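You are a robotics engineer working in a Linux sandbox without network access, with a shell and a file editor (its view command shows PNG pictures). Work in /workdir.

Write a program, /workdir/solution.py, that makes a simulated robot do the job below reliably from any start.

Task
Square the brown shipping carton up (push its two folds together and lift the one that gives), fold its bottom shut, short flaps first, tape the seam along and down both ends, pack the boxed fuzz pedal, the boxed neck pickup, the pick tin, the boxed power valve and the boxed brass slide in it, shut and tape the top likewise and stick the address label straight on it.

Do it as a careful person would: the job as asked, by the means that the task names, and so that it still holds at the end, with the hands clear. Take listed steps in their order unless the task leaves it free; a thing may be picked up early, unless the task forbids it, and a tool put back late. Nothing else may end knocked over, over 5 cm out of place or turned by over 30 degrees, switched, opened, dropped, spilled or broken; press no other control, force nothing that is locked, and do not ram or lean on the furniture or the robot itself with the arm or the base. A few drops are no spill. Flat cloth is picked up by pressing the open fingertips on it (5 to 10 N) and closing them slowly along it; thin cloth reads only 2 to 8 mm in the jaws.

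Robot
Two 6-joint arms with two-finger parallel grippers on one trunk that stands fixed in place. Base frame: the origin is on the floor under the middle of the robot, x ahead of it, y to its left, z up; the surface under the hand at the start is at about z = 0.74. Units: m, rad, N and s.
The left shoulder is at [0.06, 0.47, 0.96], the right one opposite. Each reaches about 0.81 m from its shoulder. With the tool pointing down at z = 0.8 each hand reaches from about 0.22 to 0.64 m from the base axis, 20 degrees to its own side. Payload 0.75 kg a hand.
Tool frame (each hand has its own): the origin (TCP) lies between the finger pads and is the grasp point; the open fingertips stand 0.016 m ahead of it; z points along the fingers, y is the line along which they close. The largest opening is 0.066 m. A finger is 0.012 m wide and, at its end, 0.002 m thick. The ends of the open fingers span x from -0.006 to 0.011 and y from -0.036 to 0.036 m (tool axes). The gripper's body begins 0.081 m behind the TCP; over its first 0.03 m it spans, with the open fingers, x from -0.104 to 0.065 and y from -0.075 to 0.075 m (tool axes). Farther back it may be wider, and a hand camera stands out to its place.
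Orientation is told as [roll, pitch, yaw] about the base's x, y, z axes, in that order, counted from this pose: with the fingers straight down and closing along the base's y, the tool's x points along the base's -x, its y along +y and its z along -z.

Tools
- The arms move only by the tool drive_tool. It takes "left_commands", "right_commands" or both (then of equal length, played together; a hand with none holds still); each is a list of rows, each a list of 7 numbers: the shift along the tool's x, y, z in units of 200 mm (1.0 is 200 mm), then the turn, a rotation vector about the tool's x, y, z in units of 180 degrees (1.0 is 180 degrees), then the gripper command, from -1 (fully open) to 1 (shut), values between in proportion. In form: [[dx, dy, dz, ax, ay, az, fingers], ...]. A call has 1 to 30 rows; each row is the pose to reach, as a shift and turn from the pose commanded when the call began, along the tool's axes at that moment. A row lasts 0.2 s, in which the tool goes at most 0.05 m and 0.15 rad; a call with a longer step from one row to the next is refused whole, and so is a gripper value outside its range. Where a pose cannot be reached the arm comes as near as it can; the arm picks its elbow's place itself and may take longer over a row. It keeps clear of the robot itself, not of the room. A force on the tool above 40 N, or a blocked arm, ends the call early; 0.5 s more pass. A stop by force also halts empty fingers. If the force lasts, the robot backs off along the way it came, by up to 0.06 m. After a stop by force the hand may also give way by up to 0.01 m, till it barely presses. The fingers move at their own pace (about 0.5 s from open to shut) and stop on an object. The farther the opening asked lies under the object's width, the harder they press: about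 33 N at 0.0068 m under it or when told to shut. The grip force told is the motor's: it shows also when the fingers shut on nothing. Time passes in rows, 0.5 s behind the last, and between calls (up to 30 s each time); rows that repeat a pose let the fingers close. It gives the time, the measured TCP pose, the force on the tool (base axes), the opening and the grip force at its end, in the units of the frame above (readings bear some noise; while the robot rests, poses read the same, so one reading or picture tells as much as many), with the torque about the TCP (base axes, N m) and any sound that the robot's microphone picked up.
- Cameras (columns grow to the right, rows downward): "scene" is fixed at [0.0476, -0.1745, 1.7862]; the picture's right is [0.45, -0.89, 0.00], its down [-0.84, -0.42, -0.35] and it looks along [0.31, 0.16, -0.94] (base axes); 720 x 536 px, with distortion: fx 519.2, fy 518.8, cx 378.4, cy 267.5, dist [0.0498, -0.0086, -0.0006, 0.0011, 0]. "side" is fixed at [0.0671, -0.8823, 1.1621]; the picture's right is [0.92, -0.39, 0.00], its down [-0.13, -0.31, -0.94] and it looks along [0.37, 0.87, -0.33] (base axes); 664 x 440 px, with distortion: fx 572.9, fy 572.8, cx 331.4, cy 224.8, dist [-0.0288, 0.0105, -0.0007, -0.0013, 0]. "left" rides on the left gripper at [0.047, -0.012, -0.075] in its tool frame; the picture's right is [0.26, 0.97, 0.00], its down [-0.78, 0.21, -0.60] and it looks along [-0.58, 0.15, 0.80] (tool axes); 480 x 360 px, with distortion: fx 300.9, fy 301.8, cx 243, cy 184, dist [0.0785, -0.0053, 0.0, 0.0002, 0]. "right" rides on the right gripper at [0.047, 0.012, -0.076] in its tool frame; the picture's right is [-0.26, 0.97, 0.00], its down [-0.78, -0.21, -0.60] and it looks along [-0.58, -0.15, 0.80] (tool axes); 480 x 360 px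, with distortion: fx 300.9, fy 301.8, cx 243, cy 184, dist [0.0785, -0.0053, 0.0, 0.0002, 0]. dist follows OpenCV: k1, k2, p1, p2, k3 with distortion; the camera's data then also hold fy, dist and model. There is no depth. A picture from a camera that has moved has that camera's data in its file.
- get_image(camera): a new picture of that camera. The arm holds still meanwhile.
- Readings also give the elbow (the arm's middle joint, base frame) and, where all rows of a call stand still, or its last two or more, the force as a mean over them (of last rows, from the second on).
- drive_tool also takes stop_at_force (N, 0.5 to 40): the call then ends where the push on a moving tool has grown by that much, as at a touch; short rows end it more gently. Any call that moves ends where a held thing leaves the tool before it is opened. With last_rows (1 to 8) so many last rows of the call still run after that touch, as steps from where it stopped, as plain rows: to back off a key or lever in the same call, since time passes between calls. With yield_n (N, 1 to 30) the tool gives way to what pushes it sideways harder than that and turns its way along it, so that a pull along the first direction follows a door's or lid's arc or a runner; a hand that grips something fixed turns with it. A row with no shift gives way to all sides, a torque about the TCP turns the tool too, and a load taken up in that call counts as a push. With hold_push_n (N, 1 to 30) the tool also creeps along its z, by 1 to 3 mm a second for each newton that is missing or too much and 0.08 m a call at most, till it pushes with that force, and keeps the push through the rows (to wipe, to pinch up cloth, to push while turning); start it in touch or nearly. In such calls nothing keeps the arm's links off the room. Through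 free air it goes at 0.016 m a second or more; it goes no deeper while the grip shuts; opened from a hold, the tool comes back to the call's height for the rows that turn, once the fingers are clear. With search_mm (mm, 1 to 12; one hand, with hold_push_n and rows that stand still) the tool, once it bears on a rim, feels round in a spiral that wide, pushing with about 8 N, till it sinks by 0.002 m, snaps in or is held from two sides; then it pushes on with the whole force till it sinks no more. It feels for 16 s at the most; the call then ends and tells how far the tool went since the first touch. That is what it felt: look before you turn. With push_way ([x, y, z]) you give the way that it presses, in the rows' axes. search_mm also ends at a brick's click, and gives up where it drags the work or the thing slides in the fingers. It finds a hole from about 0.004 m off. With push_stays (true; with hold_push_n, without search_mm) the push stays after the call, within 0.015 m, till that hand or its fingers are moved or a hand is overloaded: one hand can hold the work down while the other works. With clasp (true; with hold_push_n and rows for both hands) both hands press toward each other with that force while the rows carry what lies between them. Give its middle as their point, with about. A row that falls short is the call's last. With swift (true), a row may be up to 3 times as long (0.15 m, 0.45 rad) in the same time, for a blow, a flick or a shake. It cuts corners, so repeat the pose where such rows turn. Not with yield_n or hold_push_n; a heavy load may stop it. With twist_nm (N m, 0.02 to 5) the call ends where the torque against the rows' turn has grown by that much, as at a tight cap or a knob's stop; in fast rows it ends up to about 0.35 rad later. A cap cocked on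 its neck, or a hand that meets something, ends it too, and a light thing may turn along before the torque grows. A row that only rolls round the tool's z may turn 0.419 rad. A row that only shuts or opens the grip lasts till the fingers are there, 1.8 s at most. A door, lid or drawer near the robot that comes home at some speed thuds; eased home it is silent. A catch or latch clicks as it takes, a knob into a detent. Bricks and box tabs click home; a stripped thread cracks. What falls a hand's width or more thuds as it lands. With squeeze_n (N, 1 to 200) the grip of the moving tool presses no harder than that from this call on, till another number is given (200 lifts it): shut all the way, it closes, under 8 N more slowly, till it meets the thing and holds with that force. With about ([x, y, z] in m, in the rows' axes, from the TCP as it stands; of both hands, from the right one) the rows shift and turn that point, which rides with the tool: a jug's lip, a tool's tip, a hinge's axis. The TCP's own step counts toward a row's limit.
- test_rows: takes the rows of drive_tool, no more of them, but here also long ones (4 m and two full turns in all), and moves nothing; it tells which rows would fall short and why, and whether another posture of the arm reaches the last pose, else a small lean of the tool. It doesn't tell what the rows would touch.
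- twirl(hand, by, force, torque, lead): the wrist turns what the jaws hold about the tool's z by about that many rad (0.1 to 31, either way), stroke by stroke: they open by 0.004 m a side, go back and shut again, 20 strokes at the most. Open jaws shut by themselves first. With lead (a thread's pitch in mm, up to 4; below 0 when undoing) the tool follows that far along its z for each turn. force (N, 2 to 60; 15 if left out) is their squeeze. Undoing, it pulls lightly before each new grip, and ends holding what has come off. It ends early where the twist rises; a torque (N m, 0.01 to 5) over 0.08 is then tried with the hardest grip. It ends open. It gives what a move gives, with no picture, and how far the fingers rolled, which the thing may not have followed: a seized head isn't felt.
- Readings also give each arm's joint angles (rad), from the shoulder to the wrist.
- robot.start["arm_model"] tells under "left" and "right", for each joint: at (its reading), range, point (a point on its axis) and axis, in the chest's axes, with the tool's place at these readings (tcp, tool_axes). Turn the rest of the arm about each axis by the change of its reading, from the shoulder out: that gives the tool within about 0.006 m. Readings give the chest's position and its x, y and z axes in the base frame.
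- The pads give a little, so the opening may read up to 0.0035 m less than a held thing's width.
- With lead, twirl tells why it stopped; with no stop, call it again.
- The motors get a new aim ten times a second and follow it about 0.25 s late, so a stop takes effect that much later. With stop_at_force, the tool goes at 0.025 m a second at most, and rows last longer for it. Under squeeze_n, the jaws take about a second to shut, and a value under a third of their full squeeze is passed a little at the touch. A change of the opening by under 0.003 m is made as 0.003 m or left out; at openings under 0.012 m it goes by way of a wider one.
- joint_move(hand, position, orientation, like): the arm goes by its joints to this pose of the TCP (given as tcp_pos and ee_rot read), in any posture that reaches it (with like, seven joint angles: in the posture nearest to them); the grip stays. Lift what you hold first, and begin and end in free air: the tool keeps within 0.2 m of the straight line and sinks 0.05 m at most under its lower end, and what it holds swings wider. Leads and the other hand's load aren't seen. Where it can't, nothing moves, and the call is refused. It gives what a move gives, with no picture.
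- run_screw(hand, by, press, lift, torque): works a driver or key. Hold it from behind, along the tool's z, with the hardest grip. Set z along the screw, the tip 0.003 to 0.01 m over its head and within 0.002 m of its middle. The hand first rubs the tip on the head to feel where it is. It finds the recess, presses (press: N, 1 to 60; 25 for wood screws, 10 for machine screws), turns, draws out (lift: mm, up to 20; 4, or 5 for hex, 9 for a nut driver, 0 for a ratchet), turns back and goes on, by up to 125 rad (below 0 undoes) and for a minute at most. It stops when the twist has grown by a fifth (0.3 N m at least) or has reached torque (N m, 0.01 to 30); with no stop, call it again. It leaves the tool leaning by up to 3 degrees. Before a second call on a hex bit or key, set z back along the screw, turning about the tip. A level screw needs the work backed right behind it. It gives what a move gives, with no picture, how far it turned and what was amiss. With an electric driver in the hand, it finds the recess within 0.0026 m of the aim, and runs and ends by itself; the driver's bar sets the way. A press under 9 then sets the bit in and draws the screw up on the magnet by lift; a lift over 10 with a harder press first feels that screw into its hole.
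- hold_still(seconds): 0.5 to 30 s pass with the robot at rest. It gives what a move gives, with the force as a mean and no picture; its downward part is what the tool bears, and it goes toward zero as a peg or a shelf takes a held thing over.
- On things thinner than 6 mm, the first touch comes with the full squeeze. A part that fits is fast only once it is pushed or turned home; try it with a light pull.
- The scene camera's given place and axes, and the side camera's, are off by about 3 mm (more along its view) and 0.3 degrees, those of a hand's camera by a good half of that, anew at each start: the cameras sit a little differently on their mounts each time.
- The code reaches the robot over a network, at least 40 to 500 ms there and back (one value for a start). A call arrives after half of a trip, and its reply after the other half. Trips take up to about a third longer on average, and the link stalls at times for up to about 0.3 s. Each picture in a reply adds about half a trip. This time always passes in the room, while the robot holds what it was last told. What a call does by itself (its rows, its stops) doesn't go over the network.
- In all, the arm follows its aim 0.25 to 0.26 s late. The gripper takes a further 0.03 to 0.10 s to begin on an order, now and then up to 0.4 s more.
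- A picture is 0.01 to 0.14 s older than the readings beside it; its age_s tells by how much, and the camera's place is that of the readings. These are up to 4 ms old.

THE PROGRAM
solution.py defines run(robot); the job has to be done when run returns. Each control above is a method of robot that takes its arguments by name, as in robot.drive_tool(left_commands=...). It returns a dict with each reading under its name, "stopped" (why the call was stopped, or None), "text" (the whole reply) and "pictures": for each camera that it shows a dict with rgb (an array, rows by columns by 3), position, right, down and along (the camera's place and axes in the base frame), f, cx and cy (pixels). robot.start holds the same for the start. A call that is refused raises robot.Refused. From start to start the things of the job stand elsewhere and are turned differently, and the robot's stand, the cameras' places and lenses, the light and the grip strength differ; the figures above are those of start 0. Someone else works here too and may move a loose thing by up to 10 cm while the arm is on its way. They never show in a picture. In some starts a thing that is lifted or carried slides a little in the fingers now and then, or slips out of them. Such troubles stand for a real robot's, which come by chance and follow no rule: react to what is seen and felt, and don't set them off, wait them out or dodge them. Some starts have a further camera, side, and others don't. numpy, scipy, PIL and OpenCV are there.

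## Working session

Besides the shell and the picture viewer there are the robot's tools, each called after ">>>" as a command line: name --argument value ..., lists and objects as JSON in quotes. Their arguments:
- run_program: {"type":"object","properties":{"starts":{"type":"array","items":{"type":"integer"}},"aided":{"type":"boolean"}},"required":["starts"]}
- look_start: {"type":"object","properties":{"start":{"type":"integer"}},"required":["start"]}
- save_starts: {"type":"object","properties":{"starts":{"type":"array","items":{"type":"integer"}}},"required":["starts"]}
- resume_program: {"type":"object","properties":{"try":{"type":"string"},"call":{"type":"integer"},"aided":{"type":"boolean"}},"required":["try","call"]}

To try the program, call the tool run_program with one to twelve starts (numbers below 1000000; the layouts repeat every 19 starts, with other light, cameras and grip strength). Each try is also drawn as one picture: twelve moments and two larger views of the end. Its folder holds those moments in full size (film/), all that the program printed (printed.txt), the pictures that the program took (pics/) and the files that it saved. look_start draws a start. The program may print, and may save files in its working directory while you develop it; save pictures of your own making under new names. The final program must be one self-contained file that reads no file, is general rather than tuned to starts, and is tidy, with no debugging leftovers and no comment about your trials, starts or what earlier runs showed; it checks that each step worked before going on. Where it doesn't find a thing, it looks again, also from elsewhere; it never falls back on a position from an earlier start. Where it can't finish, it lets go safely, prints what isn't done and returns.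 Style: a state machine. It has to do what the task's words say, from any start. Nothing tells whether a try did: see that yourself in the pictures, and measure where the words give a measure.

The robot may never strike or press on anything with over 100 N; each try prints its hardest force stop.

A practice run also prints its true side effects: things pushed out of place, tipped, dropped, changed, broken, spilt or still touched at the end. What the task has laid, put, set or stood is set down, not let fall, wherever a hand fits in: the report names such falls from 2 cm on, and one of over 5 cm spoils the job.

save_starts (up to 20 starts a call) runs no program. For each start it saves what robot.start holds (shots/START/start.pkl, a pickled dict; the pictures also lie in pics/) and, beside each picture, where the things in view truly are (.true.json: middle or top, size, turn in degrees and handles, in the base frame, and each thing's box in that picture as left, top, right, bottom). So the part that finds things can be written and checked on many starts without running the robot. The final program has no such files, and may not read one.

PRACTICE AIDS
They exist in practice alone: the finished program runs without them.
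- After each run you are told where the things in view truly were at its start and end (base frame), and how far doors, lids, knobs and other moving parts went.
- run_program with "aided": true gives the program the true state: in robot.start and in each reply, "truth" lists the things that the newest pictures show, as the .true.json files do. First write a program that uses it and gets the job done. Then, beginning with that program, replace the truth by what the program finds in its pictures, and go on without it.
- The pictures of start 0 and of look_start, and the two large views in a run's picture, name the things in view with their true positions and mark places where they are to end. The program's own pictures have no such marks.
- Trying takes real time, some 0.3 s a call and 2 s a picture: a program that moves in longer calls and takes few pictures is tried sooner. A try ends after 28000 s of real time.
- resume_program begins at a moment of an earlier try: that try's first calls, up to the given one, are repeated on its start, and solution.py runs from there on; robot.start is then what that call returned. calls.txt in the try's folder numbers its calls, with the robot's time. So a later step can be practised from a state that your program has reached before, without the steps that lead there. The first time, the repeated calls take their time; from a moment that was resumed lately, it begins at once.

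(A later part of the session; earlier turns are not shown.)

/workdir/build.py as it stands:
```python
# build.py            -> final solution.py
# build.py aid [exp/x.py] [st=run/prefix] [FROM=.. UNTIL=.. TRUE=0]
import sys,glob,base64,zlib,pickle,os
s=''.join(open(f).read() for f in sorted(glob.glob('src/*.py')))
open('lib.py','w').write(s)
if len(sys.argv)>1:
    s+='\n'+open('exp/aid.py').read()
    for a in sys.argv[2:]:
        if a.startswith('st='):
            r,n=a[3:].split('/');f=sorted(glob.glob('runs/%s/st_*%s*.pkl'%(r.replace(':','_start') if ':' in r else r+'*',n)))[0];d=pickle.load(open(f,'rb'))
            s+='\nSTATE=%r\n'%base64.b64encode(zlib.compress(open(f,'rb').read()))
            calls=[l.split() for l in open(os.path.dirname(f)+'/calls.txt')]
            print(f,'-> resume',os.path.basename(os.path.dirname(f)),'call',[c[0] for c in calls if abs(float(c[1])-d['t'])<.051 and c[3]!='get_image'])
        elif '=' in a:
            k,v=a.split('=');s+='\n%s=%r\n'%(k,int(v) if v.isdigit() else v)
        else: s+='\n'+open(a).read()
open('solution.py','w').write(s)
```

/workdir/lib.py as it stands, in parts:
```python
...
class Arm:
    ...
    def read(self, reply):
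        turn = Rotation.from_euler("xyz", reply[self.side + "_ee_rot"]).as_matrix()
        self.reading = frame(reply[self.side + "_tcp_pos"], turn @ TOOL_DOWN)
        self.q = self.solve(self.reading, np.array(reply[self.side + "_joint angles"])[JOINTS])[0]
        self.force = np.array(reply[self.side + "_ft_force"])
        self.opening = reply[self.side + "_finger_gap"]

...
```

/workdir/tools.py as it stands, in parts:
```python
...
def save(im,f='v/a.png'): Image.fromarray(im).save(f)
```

View /workdir/runs/119_start98/film.png

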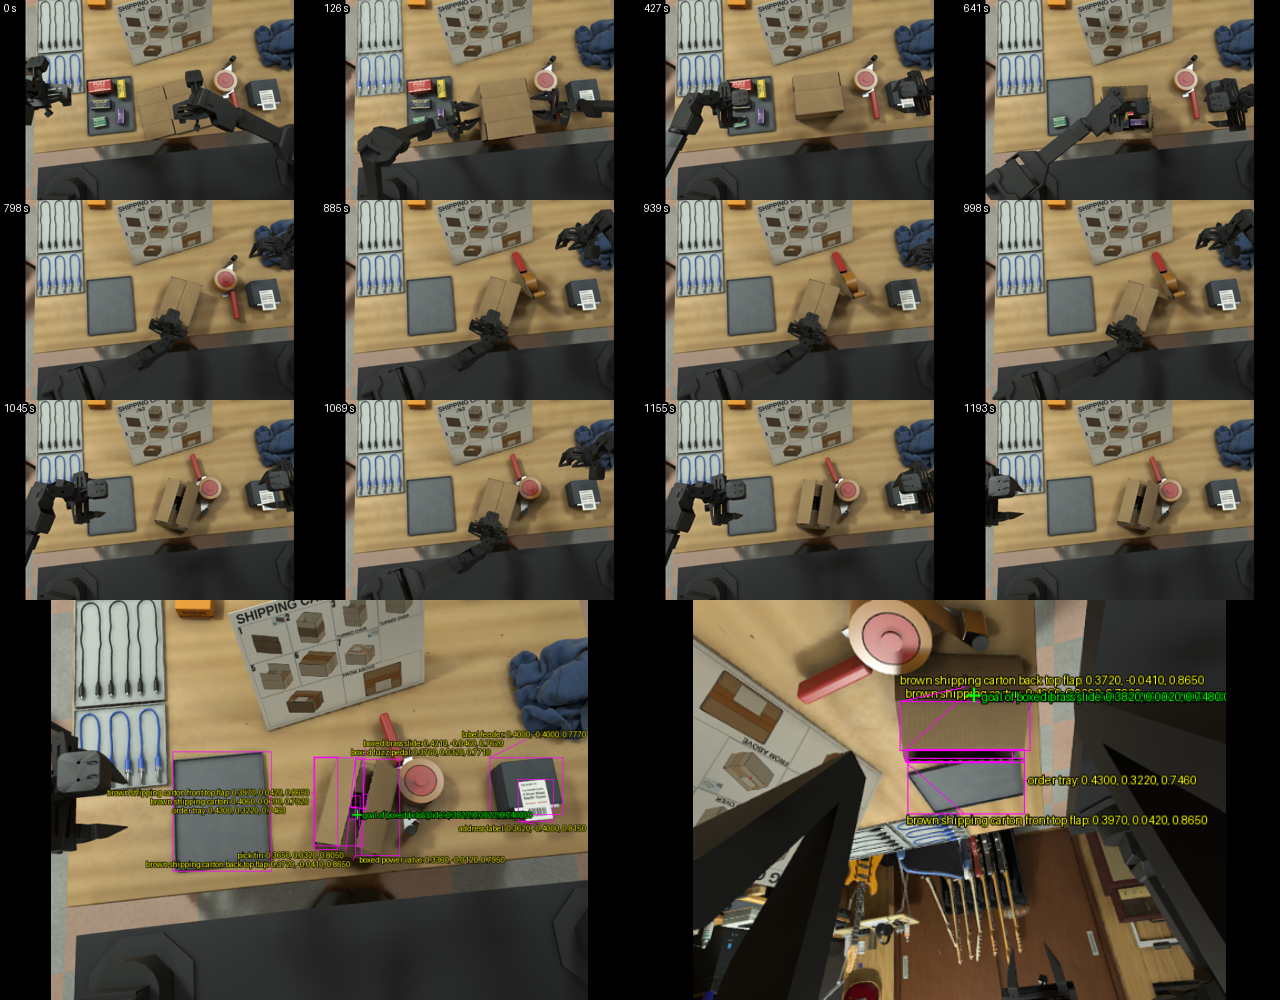

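```bash
cd /workdir && awk '$2>785 && $2<852' runs/119_start98/calls.txt | awk '{printf "%s %s %s; ", $1,$2,substr($4,1,3)}'; echo; ls runs/119_start98/pics | grep png | awk -F_ '$1>490 && $1<560' | tr '\n' ' '; echo; grep -A42 '== tape' runs/117_start70/log.txt | tail -44 | cut -c1-150 | head -34; grep -l 'held thing left' runs/*/log.txt | wc -l; grep -h 'TROUBLE.*held thing left' runs/*/log.txt | cut -c1-200 | sort | uniq -c | sort -rn | head -20
```

```text
485 785.3 get; 486 787.5 dri; 487 788.4 dri; 488 790.3 dri; 489 797.0 dri; 490 798.2 dri; 491 798.4 get; 492 799.3 get; 493 802.2 dri; 494 803.4 dri; 495 804.3 dri; 496 805.2 dri; 497 806.1 dri; 498 807.1 dri; 499 808.0 dri; 500 809.1 dri; 501 810.0 dri; 502 811.7 dri; 503 816.1 dri; 504 818.8 dri; 505 821.7 dri; 506 824.0 dri; 507 825.5 dri; 508 827.3 dri; 509 830.2 dri; 510 831.9 dri; 511 833.5 dri; 512 835.2 dri; 513 836.9 dri; 514 838.8 dri; 515 840.6 dri; 516 842.3 dri; 517 849.3 dri; 518 851.0 dri; 519 851.2 get; 
503_scene.png 504_left.png 505_right.png 507_scene.png 516_scene.png 517_left.png 518_right.png 520_scene.png 526_scene.png 527_right.png 555_scene.png 556_left.png 557_right.png 559_scene.png 
--
== tape 756.2
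496  762.6 tape:1692 | l[0.325 0.002 0.917] e[ 4  4 -1] F[ 0 -1  3] g0.0656  
  *check_unmoved None q 0.41 0.41
498  765.0 tape:1695 | l[ 0.321 -0.003  0.917] e[ 0 -1 -1] F[0 2 1] g0.0656  
499  765.9 tape:1695 | l[ 0.322 -0.004  0.918] e[ 0 -1  0] F[ 2 -6 -2] g0.0656  
500  766.7 tape:1695 | l[ 0.32  -0.002  0.917] e[-1  1 -1] F[ 1 -4 -3] g0.0656  
501  768.6 tape:1696 | l[ 0.322 -0.004  0.852] e[ 1 -1  4] F[-4  5 16] g0.0394  
502  772.7 look_for_gun:1644 | r[ 0.663 -0.396  1.188] e[109  -7 231] F[-4 -2  0] g0.0660  
503  775.9 change_posture:412  
504  777.0 look_for_gun:1644 | r[ 0.518 -0.435  0.927] e[ 1 -2 -1] F[ 2  0 -2] g0.0660  
  *gun [ 0.436 -0.343  0.774] -2 q 0.54 0.56
507  780.6 take_gun:1654 | r[ 0.392 -0.367  0.819] e[-1 -2 -1] F[ 4  1 -2] g0.0398  
508  781.5 take_gun:1655 | r[ 0.393 -0.366  0.82 ] e[ 0 -1  0] F[-4 -2  1] g0.0398  
509  782.3 take_gun:1656 | r[ 0.394 -0.364  0.808] e[ 1  0 -1] F[-1  0  1] g0.0398  
510  783.2 take_gun:1656 | r[ 0.395 -0.363  0.799] e[ 4 -1  1] F[0 1 1] g0.0398  
511  784.0 take_gun:1656 | r[ 0.394 -0.362  0.788] e[ 3 -1  2] F[0 0 2] g0.0398  
512  784.9 take_gun:1656 | r[ 0.393 -0.361  0.776] e[ 3 -1  2] F[1 0 2] g0.0398  
513  785.7 take_gun:1656 | r[ 0.392 -0.359  0.764] e[3 0 1] F[ 1 -1  2] g0.0398  
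514  786.8 take_gun:1658 | r[ 0.392 -0.359  0.752] e[ 4 -1  1] F[-1  0  2] g0.0398  
515  787.6 take_gun:1659 | r[ 0.389 -0.358  0.75 ] e[ 1 -1 -1] F[ 4  0 -2] g0.0398  
516  788.5 take_gun:1659 | r[ 0.388 -0.358  0.75 ] e[-1  0 -1] F[ 3  1 -3] g0.0398  
517  789.3 take_gun:1659 | r[ 0.387 -0.357  0.75 ] e[-2  0 -1] F[-1  0 -2] g0.0398  
518  791.0 take_gun:1660 | r[ 0.387 -0.358  0.75 ] e[-2  0 -1] F[1 0 0] g0.0221  
519  795.2 take_gun:1665 | r[ 0.475 -0.354  0.912] e[0 2 1] F[ 1  0 -1] g0.0218  
520  797.9 take_gun:1667 | r[ 0.475 -0.356  1.13 ] e[-1  0 -1] F[ 0  0 -7] g0.0218  
521  800.4 approach:1211 | r[ 0.436 -0.154  1.151] e[-4  1 -1] F[-2 -1 -4] g0.0218  
522  802.2 line_up:1167 | r[ 0.485 -0.068  1.069] e[-3  0 -4] F[-4 -4 -3] g0.0218  
523  803.1 line_up:1167 | r[ 0.488 -0.067  1.072] e[ 0  0 -1] F[-4 -3 -4] g0.0218  
  *roller 7 q 0.30 0.58
525  805.1 approach:1213 | r[ 0.465 -0.112  1.066] e[ 2  0 -2] F[ 6  3 -6] g0.0218  
526  806.2 approach:1214 | r[ 0.466 -0.114  1.054] e[ 2 -1  6] F[1 0 3] g0.0218  
527  807.2 approach:1214 | r[ 0.466 -0.114  1.053] e[ 2 -1  0] F[ 0 -1 -4] g0.0218  
528  808.7 approach:1215 | r[ 0.521 -0.147  1.064] e[ 1 -3 -3] F[-5 -1 -3] g0.0218  
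21
      3 TROUBLE stopped in row 3 (left hand): the held thing left the tool; the commanded pose is now the measured one [('take_good', 1694), ('line', 382)]
      1 TROUBLE stopped in row 3 (left hand): the held thing left the tool; the commanded pose is now the measured one [('pack', 1218), ('line', 361)]
```

```bash
cd /workdir && sed -i 's/ims.append(Image.open(fs\[tr\[-1\]\]).convert(.RGB.).crop((350,170,610,390)))/ims.append(Image.open(fs[tr[-1]+2]).convert("RGB").crop((110,10,370,230)))/' fin.py && python3 fin.py 119 v/f1.png 92 93 94 95 96 97 99 100 && python3 -c "
from PIL import Image
i=Image.open('v/f1.png');i.resize((int(i.width*.68),int(i.height*.68)),Image.LANCZOS).save('v/f3.png')"; python3 build.py aid
```

```text
runs/119_start92 [369.9, 881.7]
runs/119_start93 [435.8, 1067.9]
runs/119_start94 [473.1, 1047.5]
runs/119_start95 [347.9, 825.6]
runs/119_start96 [376.8, 881.2]
runs/119_start97 [446.8, 1048.1]
runs/119_start99 [439.7, 933.4]
runs/119_start100 [385.3, 911.4]
```

View /workdir/v/f3.png

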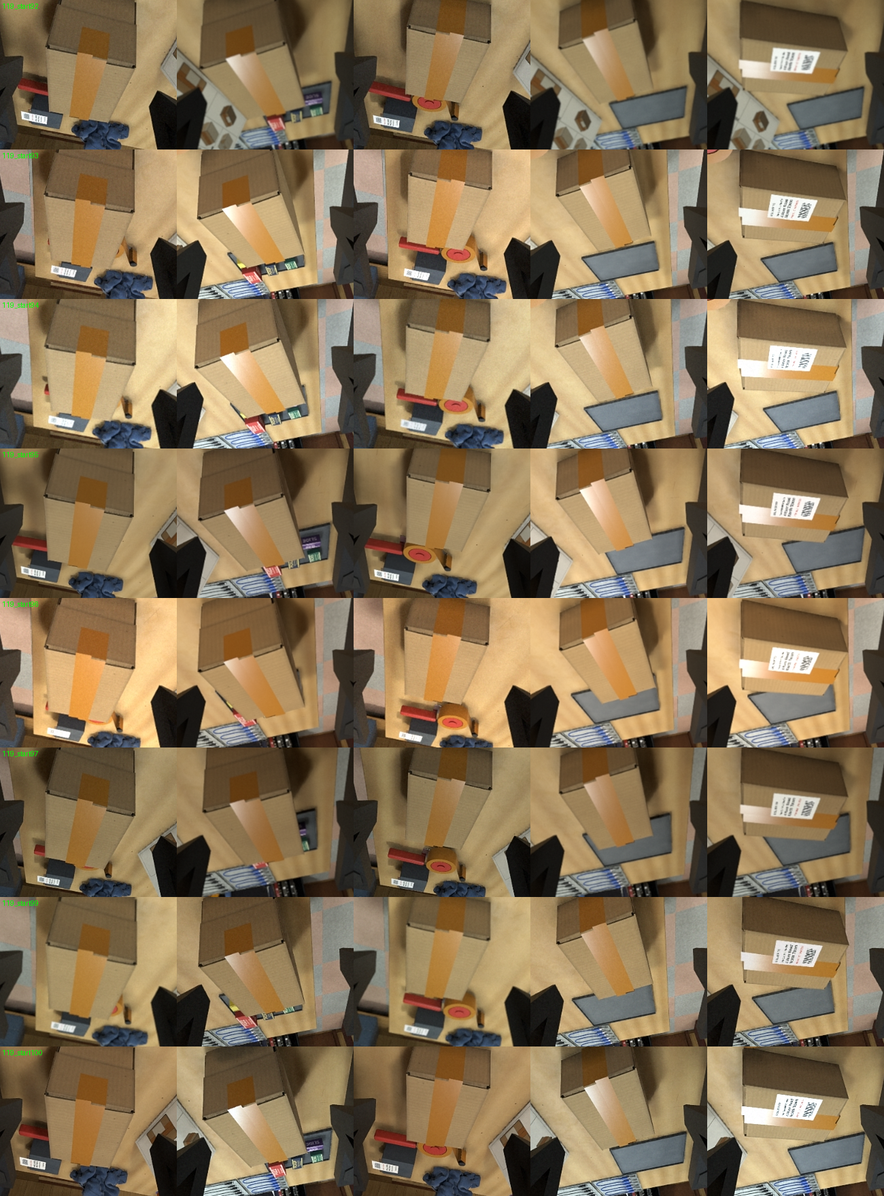

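>>> run_program --starts '[98,99,100]' --aided true

```text
start 98: the program ran to its end; ended at 1106 s after 669 calls; force stops 0; side effects: none; picture: runs/120_start98/film.png
truly, at the start (base frame, m): boxed fuzz pedal middle [0.515, 0.357, 0.768], turned -88.0 degrees; brown shipping carton inside top [0.328, 0.075, 0.813], turned -81.0 degrees; boxed neck pickup middle [0.432, 0.362, 0.759], turned -93.0 degrees; pick tin middle [0.35, 0.372, 0.754], turned -85.0 degrees; boxed power valve middle [0.495, 0.259, 0.762], turned 1.0 degrees; boxed brass slide middle [0.365, 0.27, 0.759], turned -4.0 degrees; address label middle [0.362, -0.4, 0.815], turned -90.0 degrees; brown shipping carton back bottom flap middle [0.307, -0.069, 0.751], turned to 0.0 degrees (shut 90.0, open 0.0); brown shipping carton right bottom flap middle [0.315, -0.098, 0.744], turned to -0.0 degrees (shut 90.0, open 0.0); brown shipping carton back wall middle [0.392, -0.056, 0.751], turned to 178.0 degrees (shut 90.0, open 0.0); brown shipping carton front bottom flap middle [0.286, 0.069, 0.742], turned to 0.0 degrees (shut 90.0, open 0.0); brown shipping carton right wall middle [0.397, -0.086, 0.744], turned to 2.0 degrees (shut 90.0, open 0.0); brown shipping carton left bottom flap middle [0.286, 0.1, 0.748], turned to 0.0 degrees (shut 90.0, open 0.0); order tray middle [0.43, 0.322, 0.746], turned -90.0 degrees; brown shipping carton left wall middle [0.367, 0.112, 0.748], turned to 2.0 degrees (shut 90.0, open 0.0); brown shipping carton back top flap middle [0.478, -0.044, 0.751], turned to 0.0 degrees (shut 90.0, open 0.0)
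truly, at the end (base frame, m): brown shipping carton middle [0.422, 0.064, 0.792], turned -28.0 degrees; address label middle [0.378, -0.032, 0.845], turned -118.0 degrees; brown shipping carton back top flap middle [0.375, -0.033, 0.843], turned to 90.2 degrees (shut 90.0, open 0.0); brown shipping carton front top flap middle [0.405, 0.032, 0.843], turned to 90.2 degrees (shut 90.0, open 0.0); brown shipping carton left top flap middle [0.332, 0.032, 0.839], turned to 89.9 degrees (shut 90.0, open 0.0); red tape gun middle [0.441, -0.247, 0.769], turned 0.0 degrees; label feeder middle [0.4, -0.4, 0.777], turned -90.0 degrees; brown shipping carton right top flap middle [0.448, -0.033, 0.839], turned to 89.9 degrees (shut 90.0, open 0.0); brown shipping carton back wall middle [0.358, -0.065, 0.792], turned to 91.8 degrees (shut 90.0, open 0.0); order tray middle [0.43, 0.322, 0.746], turned -90.0 degrees; brown shipping carton left wall middle [0.3, 0.047, 0.792], turned to 88.2 degrees (shut 90.0, open 0.0); brown shipping carton right wall middle [0.48, -0.049, 0.792], turned to 88.2 degrees (shut 90.0, open 0.0); patch plug middle [0.548, 0.466, 0.75], turned -90.0 degrees
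truly, parts that move: brown shipping carton back bottom flap turns from 90 (shut) to 0 (open) degrees: 0 at the start, 0 to 90.3 on the way, 90 at the end; brown shipping carton right bottom flap turns from 90 (shut) to 0 (open) degrees: -0 at the start, -0 to 98.1 on the way, 89.7 at the end; brown shipping carton back wall turns from 90 (shut) to 0 (open) degrees: 178 at the start, 45 to 178 on the way, 91.8 at the end; brown shipping carton front bottom flap turns from 90 (shut) to 0 (open) degrees: 0 at the start, 0 to 90.3 on the way, 90 at the end; brown shipping carton right wall turns from 90 (shut) to 0 (open) degrees: 2 at the start, 2 to 135 on the way, 88.2 at the end; brown shipping carton left bottom flap turns from 90 (shut) to 0 (open) degrees: 0 at the start, 0 to 100.9 on the way, 89.7 at the end; brown shipping carton left wall turns from 90 (shut) to 0 (open) degrees: 2 at the start, 2 to 99.6 on the way, 88.2 at the end; brown shipping carton back top flap turns from 90 (shut) to 0 (open) degrees: 0 at the start, -67.6 to 90.3 on the way, 90.2 at the end
TROUBLE stopped in row 8 (left hand): the held thing left the tool; the commanded pose is now the measured one [('stow_good', 1827), ('swing', 405)]
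  @ 324  backT=-32 backW=92 frontB=90 frontT=-34 leftB=90 leftW=88 | [0.408, 0.056, 0.792] -92.0 90
TROUBLE stopped in row 3 (left hand): the held thing left the tool; the commanded pose is now the measured one [('take_good', 1804), ('line', 386)]
  @ 431  leftB=90 leftW=88 | [0.411, 0.05, 0.792] -95.0 90
The carton is packed, taped and labelled.

start 99: the program ran to its end; ended at 1223 s after 816 calls; force stops 0; side effects: none; picture: runs/120_start99/film.png
truly, at the start (base frame, m): brown shipping carton middle [0.488, 0.078, 0.742], turned -85.0 degrees; boxed fuzz pedal middle [0.565, 0.357, 0.768], turned -88.0 degrees; brown shipping carton inside top [0.443, 0.074, 0.813], turned -85.0 degrees; boxed neck pickup middle [0.482, 0.362, 0.759], turned -93.0 degrees; pick tin middle [0.4, 0.372, 0.754], turned -85.0 degrees; boxed power valve middle [0.545, 0.259, 0.762], turned 1.0 degrees; boxed brass slide middle [0.415, 0.27, 0.759], turned -4.0 degrees; address label middle [0.412, -0.4, 0.815], turned -90.0 degrees; brown shipping carton back bottom flap middle [0.414, -0.069, 0.751], turned to 0.0 degrees (shut 90.0, open 0.0); brown shipping carton right bottom flap middle [0.421, -0.099, 0.744], turned to -0.0 degrees (shut 90.0, open 0.0); order tray middle [0.48, 0.322, 0.746], turned -90.0 degrees; brown shipping carton front bottom flap middle [0.402, 0.07, 0.742], turned to 0.0 degrees (shut 90.0, open 0.0); brown shipping carton left bottom flap middle [0.403, 0.1, 0.748], turned to 0.0 degrees (shut 90.0, open 0.0); brown shipping carton back wall middle [0.5, -0.062, 0.751], turned to 178.0 degrees (shut 90.0, open 0.0); brown shipping carton right wall middle [0.503, -0.092, 0.744], turned to 2.0 degrees (shut 90.0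, open 0.0); brown shipping carton left wall middle [0.485, 0.108, 0.748], turned to 2.0 degrees (shut 90.0, open 0.0)
truly, at the end (base frame, m): brown shipping carton middle [0.457, 0.064, 0.792], turned -28.0 degrees; boxed neck pickup middle [0.376, -0.013, 0.762], turned -28.0 degrees; boxed power valve middle [0.378, -0.012, 0.795], turned -28.0 degrees; address label middle [0.411, -0.033, 0.845], turned -117.0 degrees; brown shipping carton back top flap middle [0.411, -0.034, 0.843], turned to 90.3 degrees (shut 90.0, open 0.0); brown shipping carton front top flap middle [0.44, 0.032, 0.843], turned to 90.2 degrees (shut 90.0, open 0.0); brown shipping carton left top flap middle [0.368, 0.031, 0.839], turned to 89.9 degrees (shut 90.0, open 0.0); label feeder middle [0.45, -0.4, 0.777], turned -90.0 degrees; brown shipping carton right top flap middle [0.483, -0.034, 0.839], turned to 89.9 degrees (shut 90.0, open 0.0); red tape gun middle [0.498, -0.246, 0.769], turned -1.0 degrees; brown shipping carton back wall middle [0.395, -0.066, 0.792], turned to 92.7 degrees (shut 90.0, open 0.0); order tray middle [0.48, 0.322, 0.746], turned -90.0 degrees; brown shipping carton left wall middle [0.336, 0.047, 0.792], turned to 87.3 degrees (shut 90.0, open 0.0); brown shipping carton right wall middle [0.515, -0.049, 0.792], turned to 87.3 degrees (shut 90.0, open 0.0); patch plug middle [0.598, 0.466, 0.75], turned -90.0 degrees
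truly, parts that move: brown shipping carton back bottom flap turns from 90 (shut) to 0 (open) degrees: 0 at the start, 0 to 90.9 on the way, 90 at the end; brown shipping carton right bottom flap turns from 90 (shut) to 0 (open) degrees: -0 at the start, -0 to 104 on the way, 89.7 at the end; brown shipping carton front bottom flap turns from 90 (shut) to 0 (open) degrees: 0 at the start, 0 to 90.3 on the way, 90 at the end; brown shipping carton left bottom flap turns from 90 (shut) to 0 (open) degrees: 0 at the start, 0 to 104.5 on the way, 89.7 at the end; brown shipping carton back wall turns from 90 (shut) to 0 (open) degrees: 178 at the start, 45 to 178 on the way, 92.7 at the end; brown shipping carton right wall turns from 90 (shut) to 0 (open) degrees: 2 at the start, 2 to 135 on the way, 87.3 at the end; brown shipping carton left wall turns from 90 (shut) to 0 (open) degrees: 2 at the start, 2 to 103.1 on the way, 87.3 at the end; brown shipping carton left top flap turns from 90 (shut) to 0 (open) degrees: 0 at the start, 0 to 101.2 on the way, 89.9 at the end
TROUBLE stopped in row 3 (left hand): the arm was blocked (hand on something outside); the commanded pose is now the m [('square', 1471), ('open_to', 1463)]
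  @ 78  backW=178 leftW=2 rightW=2 | [0.393, 0.075, 0.762] -90.0 12
TROUBLE stopped in row 3 (right hand): the arm was blocked (hand on something outside); the commanded pose is now the  [('square', 1471), ('open_to', 1463)]
  @ 123  backW=178 leftW=2 rightW=2 | [0.39, 0.073, 0.76] -88.0 11
TROUBLE stopped in row 5 (right hand): the held thing left the tool; the commanded pose is now the measured one [('tape', 1704), ('take_gun', 1671)]
  @ 266  backB=89 backW=93 frontB=88 leftB=90 leftW=87 rightB=90 | [0.389, -0.064, 0.861] -25.0 90
TROUBLE the tape gun has slipped out [('return_gun', 1681)]
  @ 271  backB=52 backW=92 frontB=53 frontT=1 leftB=89 leftW=88 rightW=88 | [0.376, -0.054, 0.861] -22.0 90
TROUBLE the valve is not in the grip [('take_good', 1802)]
  @ 542  frontB=90 frontT=-34 leftB=90 leftW=87 | [0.439, 0.052, 0.792] -94.0 90
The carton is packed, taped and labelled.

start 100: the program ran to its end; ended at 1078 s after 663 calls; force stops 0; side effects: none; picture: runs/120_start100/film.png
truly, at the start (base frame, m): brown shipping carton middle [0.344, 0.115, 0.742], turned -74.0 degrees; boxed fuzz pedal middle [0.415, 0.407, 0.768], turned -88.0 degrees; brown shipping carton inside top [0.301, 0.103, 0.813], turned -74.0 degrees; boxed neck pickup middle [0.332, 0.412, 0.759], turned -93.0 degrees; pick tin middle [0.25, 0.422, 0.754], turned -85.0 degrees; boxed power valve middle [0.395, 0.309, 0.762], turned 1.0 degrees; boxed brass slide middle [0.265, 0.32, 0.759], turned -4.0 degrees; address label middle [0.262, -0.35, 0.815], turned -90.0 degrees; brown shipping carton back bottom flap middle [0.298, -0.043, 0.751], turned to 0.0 degrees (shut 90.0, open 0.0); brown shipping carton back wall middle [0.381, -0.02, 0.751],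 turned to 178.0 degrees (shut 90.0, open 0.0); brown shipping carton front bottom flap middle [0.26, 0.091, 0.742], turned to 0.0 degrees (shut 90.0, open 0.0); brown shipping carton left bottom flap middle [0.256, 0.121, 0.748], turned to 0.0 degrees (shut 90.0, open 0.0); brown shipping carton left wall middle [0.335, 0.144, 0.748], turned to 2.0 degrees (shut 90.0, open 0.0); brown shipping carton back top flap middle [0.464, 0.003, 0.751], turned to 0.0 degrees (shut 90.0, open 0.0); red tape gun middle [0.351, -0.206, 0.769], turned 4.0 degrees; brown shipping carton front top flap middle [0.427, 0.138, 0.742], turned to 0.0 degrees (shut 90.0, open 0.0)
truly, at the end (base frame, m): brown shipping carton middle [0.42, 0.066, 0.792], turned -27.0 degrees; pick tin middle [0.38, 0.038, 0.805], turned -27.0 degrees; address label middle [0.375, -0.032, 0.845], turned -117.0 degrees; label feeder middle [0.3, -0.349, 0.777], turned -90.0 degrees; red tape gun middle [0.364, -0.203, 0.769], turned 2.0 degrees; brown shipping carton back top flap middle [0.377, -0.033, 0.843], turned to 90.3 degrees (shut 90.0, open 0.0); brown shipping carton front top flap middle [0.404, 0.035, 0.843], turned to 90.2 degrees (shut 90.0, open 0.0); brown shipping carton left top flap middle [0.332, 0.033, 0.839], turned to 90.0 degrees (shut 90.0, open 0.0); brown shipping carton right top flap middle [0.448, -0.031, 0.839], turned to 90.0 degrees (shut 90.0, open 0.0); brown shipping carton back wall middle [0.36, -0.064, 0.792], turned to 92.7 degrees (shut 90.0, open 0.0); order tray middle [0.33, 0.372, 0.746], turned -90.0 degrees; brown shipping carton left wall middle [0.3, 0.047, 0.792], turned to 87.3 degrees (shut 90.0, open 0.0); brown shipping carton right wall middle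 [0.481, -0.046, 0.792], turned to 87.3 degrees (shut 90.0, open 0.0); blue tour t-shirt middle [0.541, -0.487, 0.786], its own corners (two of the hem, then the upper outer ends) [[0.584, -0.388, 0.742], [0.565, -0.42, 0.741], [0.501, -0.39, 0.771], [0.515, -0.391, 0.744]], the middle of its top edge [0.52, -0.545, 0.819], 12% lying open; patch plug middle [0.448, 0.516, 0.75], turned -90.0 degrees
truly, parts that move: brown shipping carton back bottom flap turns from 90 (shut) to 0 (open) degrees: 0 at the start, 0 to 90.3 on the way, 90 at the end; brown shipping carton back wall turns from 90 (shut) to 0 (open) degrees: 178 at the start, 45 to 178 on the way, 92.7 at the end; brown shipping carton front bottom flap turns from 90 (shut) to 0 (open) degrees: 0 at the start, 0 to 90.3 on the way, 90 at the end; brown shipping carton left bottom flap turns from 90 (shut) to 0 (open) degrees: 0 at the start, 0 to 101.1 on the way, 89.7 at the end; brown shipping carton left wall turns from 90 (shut) to 0 (open) degrees: 2 at the start, 2 to 135 on the way, 87.3 at the end; brown shipping carton back top flap turns from 90 (shut) to 0 (open) degrees: 0 at the start, -66.5 to 90.3 on the way, 90.3 at the end; brown shipping carton front top flap turns from 90 (shut) to 0 (open) degrees: 0 at the start, -68.9 to 90.4 on the way, 90.2 at the end; brown shipping carton left top flap turns from 90 (shut) to 0 (open) degrees: 0 at the start, 0 to 96.8 on the way, 90 at the end
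TROUBLE the long flap jams [('fold', 1619), ('push_long_flap', 1588)]
  @ 446  backB=90 backT=-32 backW=93 frontT=28 leftB=90 leftT=97 leftW=87 rightT=78 rightW=87 | [0.42, 0.052, 0.792] -96.0 90
The carton is packed, taped and labelled.
```

```bash
cd /workdir
L=runs/120_start99/log.txt; grep -n 'TROUBLE' $L | cut -c1-60; n=$(grep -n 'TROUBLE stopped in row 5' $L | cut -d: -f1); sed -n "$((n-7)),$((n+12))p" $L | cut -c1-170; grep '\*gun' $L; echo; n=$(grep -n 'TROUBLE stopped in row 3 (left' $L | head -1 | cut -d: -f1); sed -n "$((n-22)),$((n+1))p" $L | cut -c1-190
```

```text
60:TROUBLE stopped in row 3 (left hand): the arm was blocked
106:TROUBLE stopped in row 3 (right hand): the arm was block
249:TROUBLE stopped in row 5 (right hand): the held thing le
256:TROUBLE the tape gun has slipped out [('return_gun', 168
533:TROUBLE the valve is not in the grip [('take_good', 1802
258  383.8 take_gun:1662 | r[ 0.44  -0.27   0.796] e[0 0 1] F[2 1 2] g0.0398  
259  384.6 take_gun:1662 | r[ 0.441 -0.27   0.784] e[ 1 -1  1] F[1 1 1] g0.0398  
260  385.4 take_gun:1662 | r[ 0.44  -0.268  0.773] e[ 1 -1  0] F[ 0 -1  1] g0.0398  
261  386.2 take_gun:1662 | r[ 0.439 -0.267  0.762] e[ 1 -1  1] F[1 0 2] g0.0398  
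262  387.2 take_gun:1664 | r[ 0.438 -0.266  0.749] e[ 1 -1  0] F[1 0 2] g0.0398  
263  388.8 take_gun:1666 | r[ 0.438 -0.266  0.749] e[ 1 -1  0] F[2 0 5] g0.0222  
264  390.9 take_gun:1671 | r[ 0.453 -0.263  0.819] e[-70   0 -90] F[1 0 0] g0.0000  stopped in row 5 (right hand): the held thing left the tool; the commanded pose is now
TROUBLE stopped in row 5 (right hand): the held thing left the tool; the commanded pose is now the measured one [('tape', 1704), ('take_gun', 1671)]
  @ 266  backB=89 backW=93 frontB=88 leftB=90 leftW=87 rightB=90 | [0.389, -0.064, 0.861] -25.0 90
== recover 390.9
267  392.6 recover:1379 | l[0.351 0.026 0.923] e[0 0 2] F[-1  2  5] g0.0515  
268  394.2 recover:1380 | l[0.319 0.041 0.955] e[-1  0 -3] F[ 2 -5 -1] g0.0521  
269  396.4 recover:1383 | l[0.319 0.123 1.046] e[-1  1 -3] F[ 1 -5  1] g0.0520  
== return_gun 396.4
TROUBLE the tape gun has slipped out [('return_gun', 1681)]
  @ 271  backB=52 backW=92 frontB=53 frontT=1 leftB=89 leftW=88 rightW=88 | [0.376, -0.054, 0.861] -22.0 90
== recover 396.4
272  398.1 recover:1379 | l[0.319 0.123 1.045] e[0 0 0] F[ 2 -4  1] g0.0640  
273  399.7 recover:1380 | l[0.288 0.14  1.083] e[-1  3  0] F[ 0  0 -3] g0.0640  
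274  401.3 recover:1383 | l[0.289 0.22  1.105] e[0 3 2] F[ 0 -3  2] g0.0640  
  *gun [ 0.485 -0.25   0.772] -1 q 0.56 0.55
  *gun [ 0.48  -0.244  0.772] -12 q 0.57 0.58
  *gun [ 0.491 -0.247  0.773] -2 e[-7 -3  4 -1] q 0.56 0.55

 55   79.3 square:1442 | l[0.393 0.196 0.802] e[1 0 2] F[ 2 -1  2] g0.0000 | r[ 0.391 -0.167  0.802] e[1 1 2] F[2 0 2] g0.0000  
  *check_unmoved None q 0.53 0.53
 57   81.8 square:1444 | l[0.393 0.195 0.752] e[ 1 -1  0] F[0 0 1] g0.0000 | r[ 0.389 -0.166  0.752] e[-1  2  1] F[1 1 3] g0.0000  
 58   83.0 square:1445 | l[0.392 0.196 0.741] e[0 0 4] F[-8  7 14] g0.0000 | r[ 0.389 -0.169  0.741] e[ 0 -1  4] F[-7 -7 14] g0.0000  
 59   84.2 square:1448 | l[0.392 0.196 0.744] e[ 0  0 -2] F[ 3 -2 -4] g0.0000 | r[ 0.388 -0.17   0.757] e[-2 -2 -4] F[ 2  2 -3] g0.0000  
 60   85.2 square:1449 | l[0.393 0.195 0.746] e[1 1 0] F[-4  3  2] g0.0000 | r[ 0.391 -0.153  0.761] e[ 1 -1  1] F[-4 -4  1] g0.0260  
 61   86.4 square:1451 | l[0.394 0.191 0.745] e[ 2 -2  2] F[-2  1  3] g0.0000 | r[ 0.391 -0.152  0.752] e[ 1 -1  0] F[-4 -3  3] g0.0260  
 62   87.2 square:1452 | l[0.392 0.194 0.743] e[0 1 0] F[ 0 -1  2] g0.0000 | r[ 0.391 -0.151  0.752] e[1 1 1] F[2 2 0] g0.0260  
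 63   88.1 square:1452 | r[ 0.391 -0.15   0.752] e[1 1 0] F[ 3  3 -2] g0.0260  
 64   88.9 square:1452 | l[0.392 0.194 0.742] e[0 1 0] F[1 1 0] g0.0000 | r[ 0.39  -0.151  0.751] e[0 0 0] F[ 2  1 -2] g0.0260  
 65   90.3 square:1454 | l[0.391 0.186 0.741] e[-1  2 -1] F[-3  3  2] g0.0000 | r[ 0.39  -0.143  0.751] e[ 0 -4 -1] F[-4 -6  2] g0.0263  
 66   91.5 open_to:1463 | l[0.392 0.185 0.741] e[ 0 -1 -2] F[5 5 0] g0.0000 | r[ 0.39  -0.142  0.751] e[ 0  1 -1] F[ 4 -4 -3] g0.0276  
 67   92.7 open_to:1463 | l[0.391 0.184 0.742] e[-1 -2 -1] F[ 4 12 -1] g0.0000 | r[ 0.389 -0.143  0.755] e[-1  1 -2] F[  4 -10  -4] g0.0288  
 68   94.4 open_to:1463 | l[0.39  0.183 0.742] e[-2 -2 -1] F[-3 22  1] g0.0000 | r[ 0.389 -0.142  0.764] e[-1  1  0] F[  3 -17  -3] g0.0300  
 69   95.6 open_to:1463 | l[0.39  0.181 0.743] e[-2 -3 -1] F[-1 21  0] g0.0000 | r[ 0.388 -0.144  0.772] e[-2 -1 -2] F[  2 -18  -2] g0.0302  
 70   96.9 open_to:1463 | l[0.389 0.18  0.743] e[-3 -1 -1] F[-4 17  0] g0.0000 | r[ 0.386 -0.144  0.781] e[-4 -2 -5] F[  0 -18  -2] g0.0292  
 71   98.3 open_to:1463 | l[0.389 0.179 0.742] e[-3  2 -3] F[-4 16  0] g0.0000 | r[ 0.386 -0.145  0.797] e[-4 -3 -5] F[ -1 -13  -2] g0.0286  
 72   99.7 open_to:1463 | l[0.387 0.177 0.743] e[-5  1 -2] F[-3 26  0] g0.0000 | r[ 0.387 -0.144  0.799] e[-2 -2 -3] F[  0 -22   0] g0.0307  
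 73  100.9 open_to:1463 | l[0.392 0.175 0.742] e[ 1  7 -5] F[-4 14  0] g0.0000 | r[ 0.387 -0.146  0.816] e[-3 -5 -5] F[ -1 -11  -2] g0.0283  
 74  102.2 open_to:1463 | l[0.389 0.173 0.742] e[-3  5 -5] F[-4 27 -2] g0.0000 | r[ 0.386 -0.146  0.817] e[-4 -5 -4] F[  0 -23   1] g0.0307  
 75  103.4 open_to:1463 | l[0.389 0.172 0.742] e[-3  4 -5] F[-6 30 -2] g0.0000 | r[ 0.387 -0.145  0.818] e[-3 -5 -3] F[ -2 -28   3] g0.0314  
 76  104.9 open_to:1463 | l[0.39  0.173 0.741] e[-2  5 -5] F[0 2 1] g0.0000 | r[ 0.388 -0.148  0.818] e[-1 -8 -3] F[ 1 -2  0] g0.0266  stopped in row 3 (left hand): the arm was blocked (hand
TROUBLE stopped in row 3 (left hand): the arm was blocked (hand on something outside); the commanded pose is now the m [('square', 1471), ('open_to', 1463)]
  @ 78  backW=178 leftW=2 rightW=2 | [0.393, 0.075, 0.762] -90.0 12
```

```bash
cd /workdir && L=runs/120_start99/log.txt; sed -n '66,160p' $L | grep -E 'square:14(45|52|54)|open_to|carton|==' | cut -c11-125 | sed 's/ g0.0000//' | awk 'NR<=46'; cat t8.py | head -30
```

```text
 117.9
 look_at_carton:1306 | l[0.366 0.285 0.985] e[-3  0 -1] F[ 5 -1  1] g0.0660 | r[ 0.338 -0.249  0.988] e[-2  2  0] F
tube [ 0.388 -0.001] 0 r2 [0 0 0] q 0.51
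120.9
 132.9
 look_at_carton:1306 | l[0.361 0.286 0.986] e[0 0 1] F[ 4 -2  1] g0.0660 | r[ 0.334 -0.25   0.989] e[1 0 1] F[3 2 1
tube [0.391 0.01 ] 1 r2 [0 0 0] q 0.52
135.9
 square:1445 | l[0.387 0.191 0.741] e[ 0 -2  4] F[-9  7 13] | r[ 0.393 -0.172  0.74 ] e[-1 -1  4] F[-8 -7 1
 square:1452 | l[0.388 0.19  0.743] e[1 0 0] F[ 1 -1  2]  
 square:1452 | l[0.385 0.19  0.741] e[-2  1 -1] F[-3  3  3]  
 square:1452 | l[0.389 0.187 0.744] e[ 1 -2  1] F[-1  1 -2]  
 square:1454 | l[0.388 0.183 0.742] e[ 0  2 -1] F[-4  4  2] | r[ 0.393 -0.146  0.751] e[ 0 -3 -1] F[-3 -6  
 open_to:1463 | l[0.387 0.182 0.741] e[ 0 -1 -1] F[4 4 0] | r[ 0.393 -0.146  0.751] e[-1  0 -1] F[ 4 -3 -3]
 open_to:1463 | l[0.385 0.181 0.741] e[-2 -1 -1] F[ 2 14  0] | r[ 0.392 -0.145  0.755] e[-2  1 -1] F[  5 -1
 open_to:1463 | l[0.385 0.179 0.742] e[-2 -3  0] F[-1 18  0] | r[ 0.39  -0.146  0.76 ] e[-3  0 -3] F[  2 -1
 open_to:1463 | l[0.385 0.179 0.743] e[-2 -2 -1] F[-2 20 -1] | r[ 0.391 -0.146  0.771] e[-2  0 -3] F[  2 -1
 open_to:1463 | l[0.385 0.178 0.743] e[-2  0 -1] F[-2 17  0] | r[ 0.39  -0.147  0.781] e[-4 -1 -5] F[  0 -1
 open_to:1463 | l[0.386 0.176 0.744] e[-1  3 -2] F[-5 15  0] | r[ 0.39  -0.147  0.797] e[-3 -2 -5] F[ -1 -1
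 open_to:1463 | l[0.386 0.175 0.743] e[-2  2 -2] F[-3 24 -2] | r[ 0.391 -0.147  0.798] e[-3 -2 -4] F[ -1 -2
 open_to:1463 | l[0.388 0.173 0.744] e[ 1  9 -3] F[-5 14 -1] | r[ 0.392 -0.148  0.816] e[-2 -4 -5] F[  0 -1
 open_to:1463 | l[0.386 0.171 0.743] e[-2  6 -4] F[-5 27 -1] | r[ 0.391 -0.148  0.817] e[-3 -5 -4] F[  2 -2
 open_to:1463 | l[0.384 0.17  0.742] e[-3  5 -5] F[-6 31 -3] | r[ 0.392 -0.148  0.818] e[-2 -5 -3] F[  2 -2
 open_to:1463 | l[0.385 0.171 0.742] e[-2  7 -5] F[1 1 0] | r[ 0.393 -0.15   0.818] e[-1 -7 -3] F[ 1 -1 -1]
opped in row 3 (right hand): the arm was blocked (hand on something outside); the commanded pose is now the  [('squ
 167.3
 180.3
 look_at_carton:1306 | l[0.366 0.282 0.985] e[-2  0 -1] F[ 4 -2  1] g0.0660 | r[ 0.339 -0.253  0.988] e[-1  1  0] F
tube [ 0.389 -0.018] 2 r2 [0 0 0] q 0.51
183.3
 195.4
 look_at_carton:1306 | l[0.36  0.285 0.988] e[-2 -1  2] F[ 4 -1  1] g0.0656 | r[ 0.333 -0.249  0.989] e[-1  1  1] F
tube [0.389 0.01 ] 0 r2 [0 0 0] q 0.51
198.6
 square:1445 | l[0.388 0.192 0.741] e[-1 -1  4] F[-9  9 14] | r[ 0.387 -0.17   0.741] e[-2  2  4] F[-6 -3 1
 square:1452 | l[0.389 0.189 0.743] e[0 0 0] F[2 0 0] | r[ 0.389 -0.155  0.752] e[1 0 0] F[-3 -3  2] g0.026
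 square:1454 | l[0.39  0.182 0.742] e[ 0  2 -1] F[-4  3  2] | r[ 0.39  -0.146  0.751] e[ 1 -3 -1] F[-4 -5  
 open_to:1463 | l[0.388 0.182 0.743] e[-1  0  0] F[4 5 0] | r[ 0.389 -0.145  0.751] e[ 1  1 -1] F[ 5 -3 -2]
 open_to:1463 | l[0.387 0.181 0.743] e[-2 -2  0] F[ 2 13  0] | r[ 0.388 -0.146  0.755] e[-1  1 -2] F[  2 -1
 open_to:1463 | l[0.388 0.179 0.744] e[-2 -2  1] F[-3 20  0] | r[ 0.386 -0.146  0.763] e[-3  0 -1] F[  2 -1
 open_to:1463 | l[0.387 0.178 0.744] e[-2 -2  0] F[-1 20  0] | r[ 0.386 -0.146  0.772] e[-2  0 -2] F[ -1 -1
 open_to:1463 | l[0.387 0.176 0.745] e[-2 -2  0] F[-4 18 -2] | r[ 0.387 -0.146  0.782] e[-2 -1 -3] F[  1 -1
 open_to:1463 | l[0.386 0.173 0.744] e[-3  0 -1] F[-4 15  0] | r[ 0.386 -0.145  0.799] e[-3  0 -3] F[  0 -1
 open_to:1463 | l[0.386 0.165 0.746] e[-3  1 -1] F[-3 10  2] | r[ 0.386 -0.144  0.818] e[-2 -1 -3] F[-1 -8 
 open_to:1463 | l[0.387 0.149 0.745] e[-2  1 -2] F[-5  9  1] | r[ 0.388 -0.142  0.844] e[-1 -1 -2] F[ 0 -6 
 open_to:1463 | l[0.389 0.124 0.745] e[-1  2 -2] F[-4  7  2] | r[ 0.388 -0.138  0.867] e[-1 -2 -1] F[ 0 -4 
import glob,re,numpy as np
def nums(s): return [float(x) for x in re.findall(r'-?\d+\.?\d*',s)]
for f in sorted(glob.glob('runs/107*/log.txt')+glob.glob('runs/112*/log.txt')+glob.glob('runs/117*/log.txt')):
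    for blk in open(f).read().split('\n== ')[1:]:
        if not blk.startswith('square'): continue
        L=[l for l in blk.split('\n') if '| l[' in l and '| r[' in l];R=[[nums(p) for p in l.split('|')[1:3]] for l in L]
        o=[i for i,l in enumerate(L) if 'open_to' in l];t=[i for i in range(o[0]) if R[i][0][2]<.7445 and R[i][0][9]==0 and R[i][1][9]==0][0]
        z0=[R[t][k][2] for k in(0,1)];a=R[o[0]]
        span=[round((R[i][0][1]-R[i][1][1]-a[0][1]+a[1][1])*1e3) for i in o[1:6]]
        print(f[5:8],f[14:16],'FAIL' if 'not open' in blk else '    ','z0',z0,'F',[int(R[t][k][8]) for k in(0,1)],'lz',[round((R[i][0][2]-z0[0])*1e3) for i in o[:4]],'rz',[round((R[i][1][2]-z0[1])*1e3) for i in o[:4]],'span',span,'dx',round((a[0][0]-a[1][0])*1e3))
```

```bash
cd /workdir && cat > t9.py <<'E'
import glob,re,numpy as np
def nums(s): return [float(x) for x in re.findall(r'-?\d+\.?\d*',s)]
rows=[]
for f in sorted(glob.glob('runs/107*/log.txt')+glob.glob('runs/112*/log.txt')+glob.glob('runs/117*/log.txt')+glob.glob('runs/120*/log.txt')):
    for blk in open(f).read().split('\n== ')[1:]:
        if not blk.startswith('square'): continue
        L=[l for l in blk.split('\n') if '| l[' in l and '| r[' in l];R=[[nums(p) for p in l.split('|')[1:3]] for l in L]
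        o=[i for i,l in enumerate(L) if 'open_to' in l]
        if not o: continue
        t=[i for i in range(o[0]) if R[i][0][2]<.7445 and R[i][0][9]==0 and R[i][1][9]==0][0]
        z0=[R[t][k][2] for k in(0,1)]
        lz=[round((R[i][0][2]-z0[0])*1e3) for i in o[:5]]
        rows.append((np.mean(lz[:3]),f[5:8],f[14:17],'FAIL' if 'TROUBLE' in blk else '    ',len(o),lz,[round((R[i][1][2]-z0[1])*1e3) for i in o[:3]],'F',[int(R[i][0][7]) for i in o[4:11]]))
for r in sorted(rows): print('%.1f'%r[0],*[str(x).replace(' ','') for x in r[1:]])
E
python3 t9.py
```

```text
0.3 120 99/ FAIL 11 [0,0,1,2,2] [11,15,20] F [17,15,24,14,27,31,1]
0.7 120 99/ FAIL 11 [0,1,1,2,2] [10,14,23] F [17,16,26,14,27,30,2]
1.7 107 56/  11 [2,2,1,2,2] [11,17,24] F [16,11,8,6,7,3,5]
2.0 107 54/  11 [2,2,2,2,3] [11,15,22] F [15,12,9,8,6,5,5]
2.0 107 55/  11 [2,2,2,3,3] [11,17,23] F [17,11,7,7,5,5,5]
2.0 112 65/  11 [2,2,2,3,4] [11,15,23] F [15,10,7,6,5,4,3]
2.0 112 66/  11 [1,2,3,3,4] [11,16,23] F [19,14,11,9,8,4,6]
2.0 117 72/  11 [2,2,2,3,4] [10,14,21] F [20,15,10,10,8,6,7]
2.0 117 73/  11 [2,2,2,3,5] [10,15,21] F [17,13,9,9,7,5,6]
2.0 117 74/  11 [2,2,2,2,3] [12,17,24] F [14,11,7,7,5,3,5]
2.0 117 76/  11 [2,2,2,2,3] [11,14,22] F [17,13,12,9,9,3,7]
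2.0 120 100  11 [2,2,2,3,3] [12,16,24] F [16,11,8,6,6,3,4]
2.3 120 99/  11 [2,2,3,3,4] [10,14,22] F [18,15,10,9,7,4,4]
2.7 117 81/  11 [3,2,3,3,4] [12,16,23] F [14,11,9,8,6,4,6]
3.0 107 57/  11 [3,3,3,4,4] [12,17,24] F [16,13,10,8,7,7,6]
3.0 107 61/  11 [3,3,3,4,4] [11,15,21] F [16,13,9,8,7,4,6]
3.0 112 63/  11 [3,3,3,3,4] [12,16,22] F [16,11,8,7,6,5,5]
3.0 112 64/  11 [3,3,3,3,5] [11,13,21] F [19,14,10,10,8,5,4]
3.0 112 67/  11 [3,3,3,4,5] [11,16,23] F [16,11,10,8,5,5,4]
3.0 117 75/  11 [3,3,3,4,4] [12,14,23] F [15,10,9,6,5,3,5]
3.0 117 75/ FAIL 12 [3,3,3,3,4] [11,16,21] F [16,12,22,12,25,28,28]
3.3 107 58/  11 [3,3,4,4,4] [11,15,22] F [19,15,10,9,6,4,5]
3.3 112 62/  11 [3,3,4,4,4] [10,15,23] F [17,12,11,7,7,3,5]
3.3 112 68/  11 [3,3,4,4,5] [11,15,22] F [18,14,11,8,8,6,5]
3.3 117 71/  11 [3,3,4,5,5] [12,16,23] F [17,13,10,9,7,4,6]
3.7 107 55/ FAIL 14 [3,4,4,4,4] [10,13,19] F [18,13,23,25,29,14,25]
3.7 120 98/  11 [3,3,5,5,5] [13,16,24] F [16,14,10,7,7,4,5]
4.0 107 59/  11 [4,4,4,4,5] [11,15,21] F [19,14,11,8,9,2,6]
4.0 112 69/  11 [4,4,4,4,5] [12,15,22] F [18,15,10,9,7,4,5]
4.0 117 70/  11 [4,3,5,5,7] [10,13,19] F [21,15,13,11,10,4,5]
4.0 117 73/ FAIL 10 [4,4,4,5,5] [10,13,19] F [15,14,24,29,30,4]
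4.3 107 60/  11 [4,4,5,5,6] [11,15,23] F [17,14,10,8,7,4,6]
```

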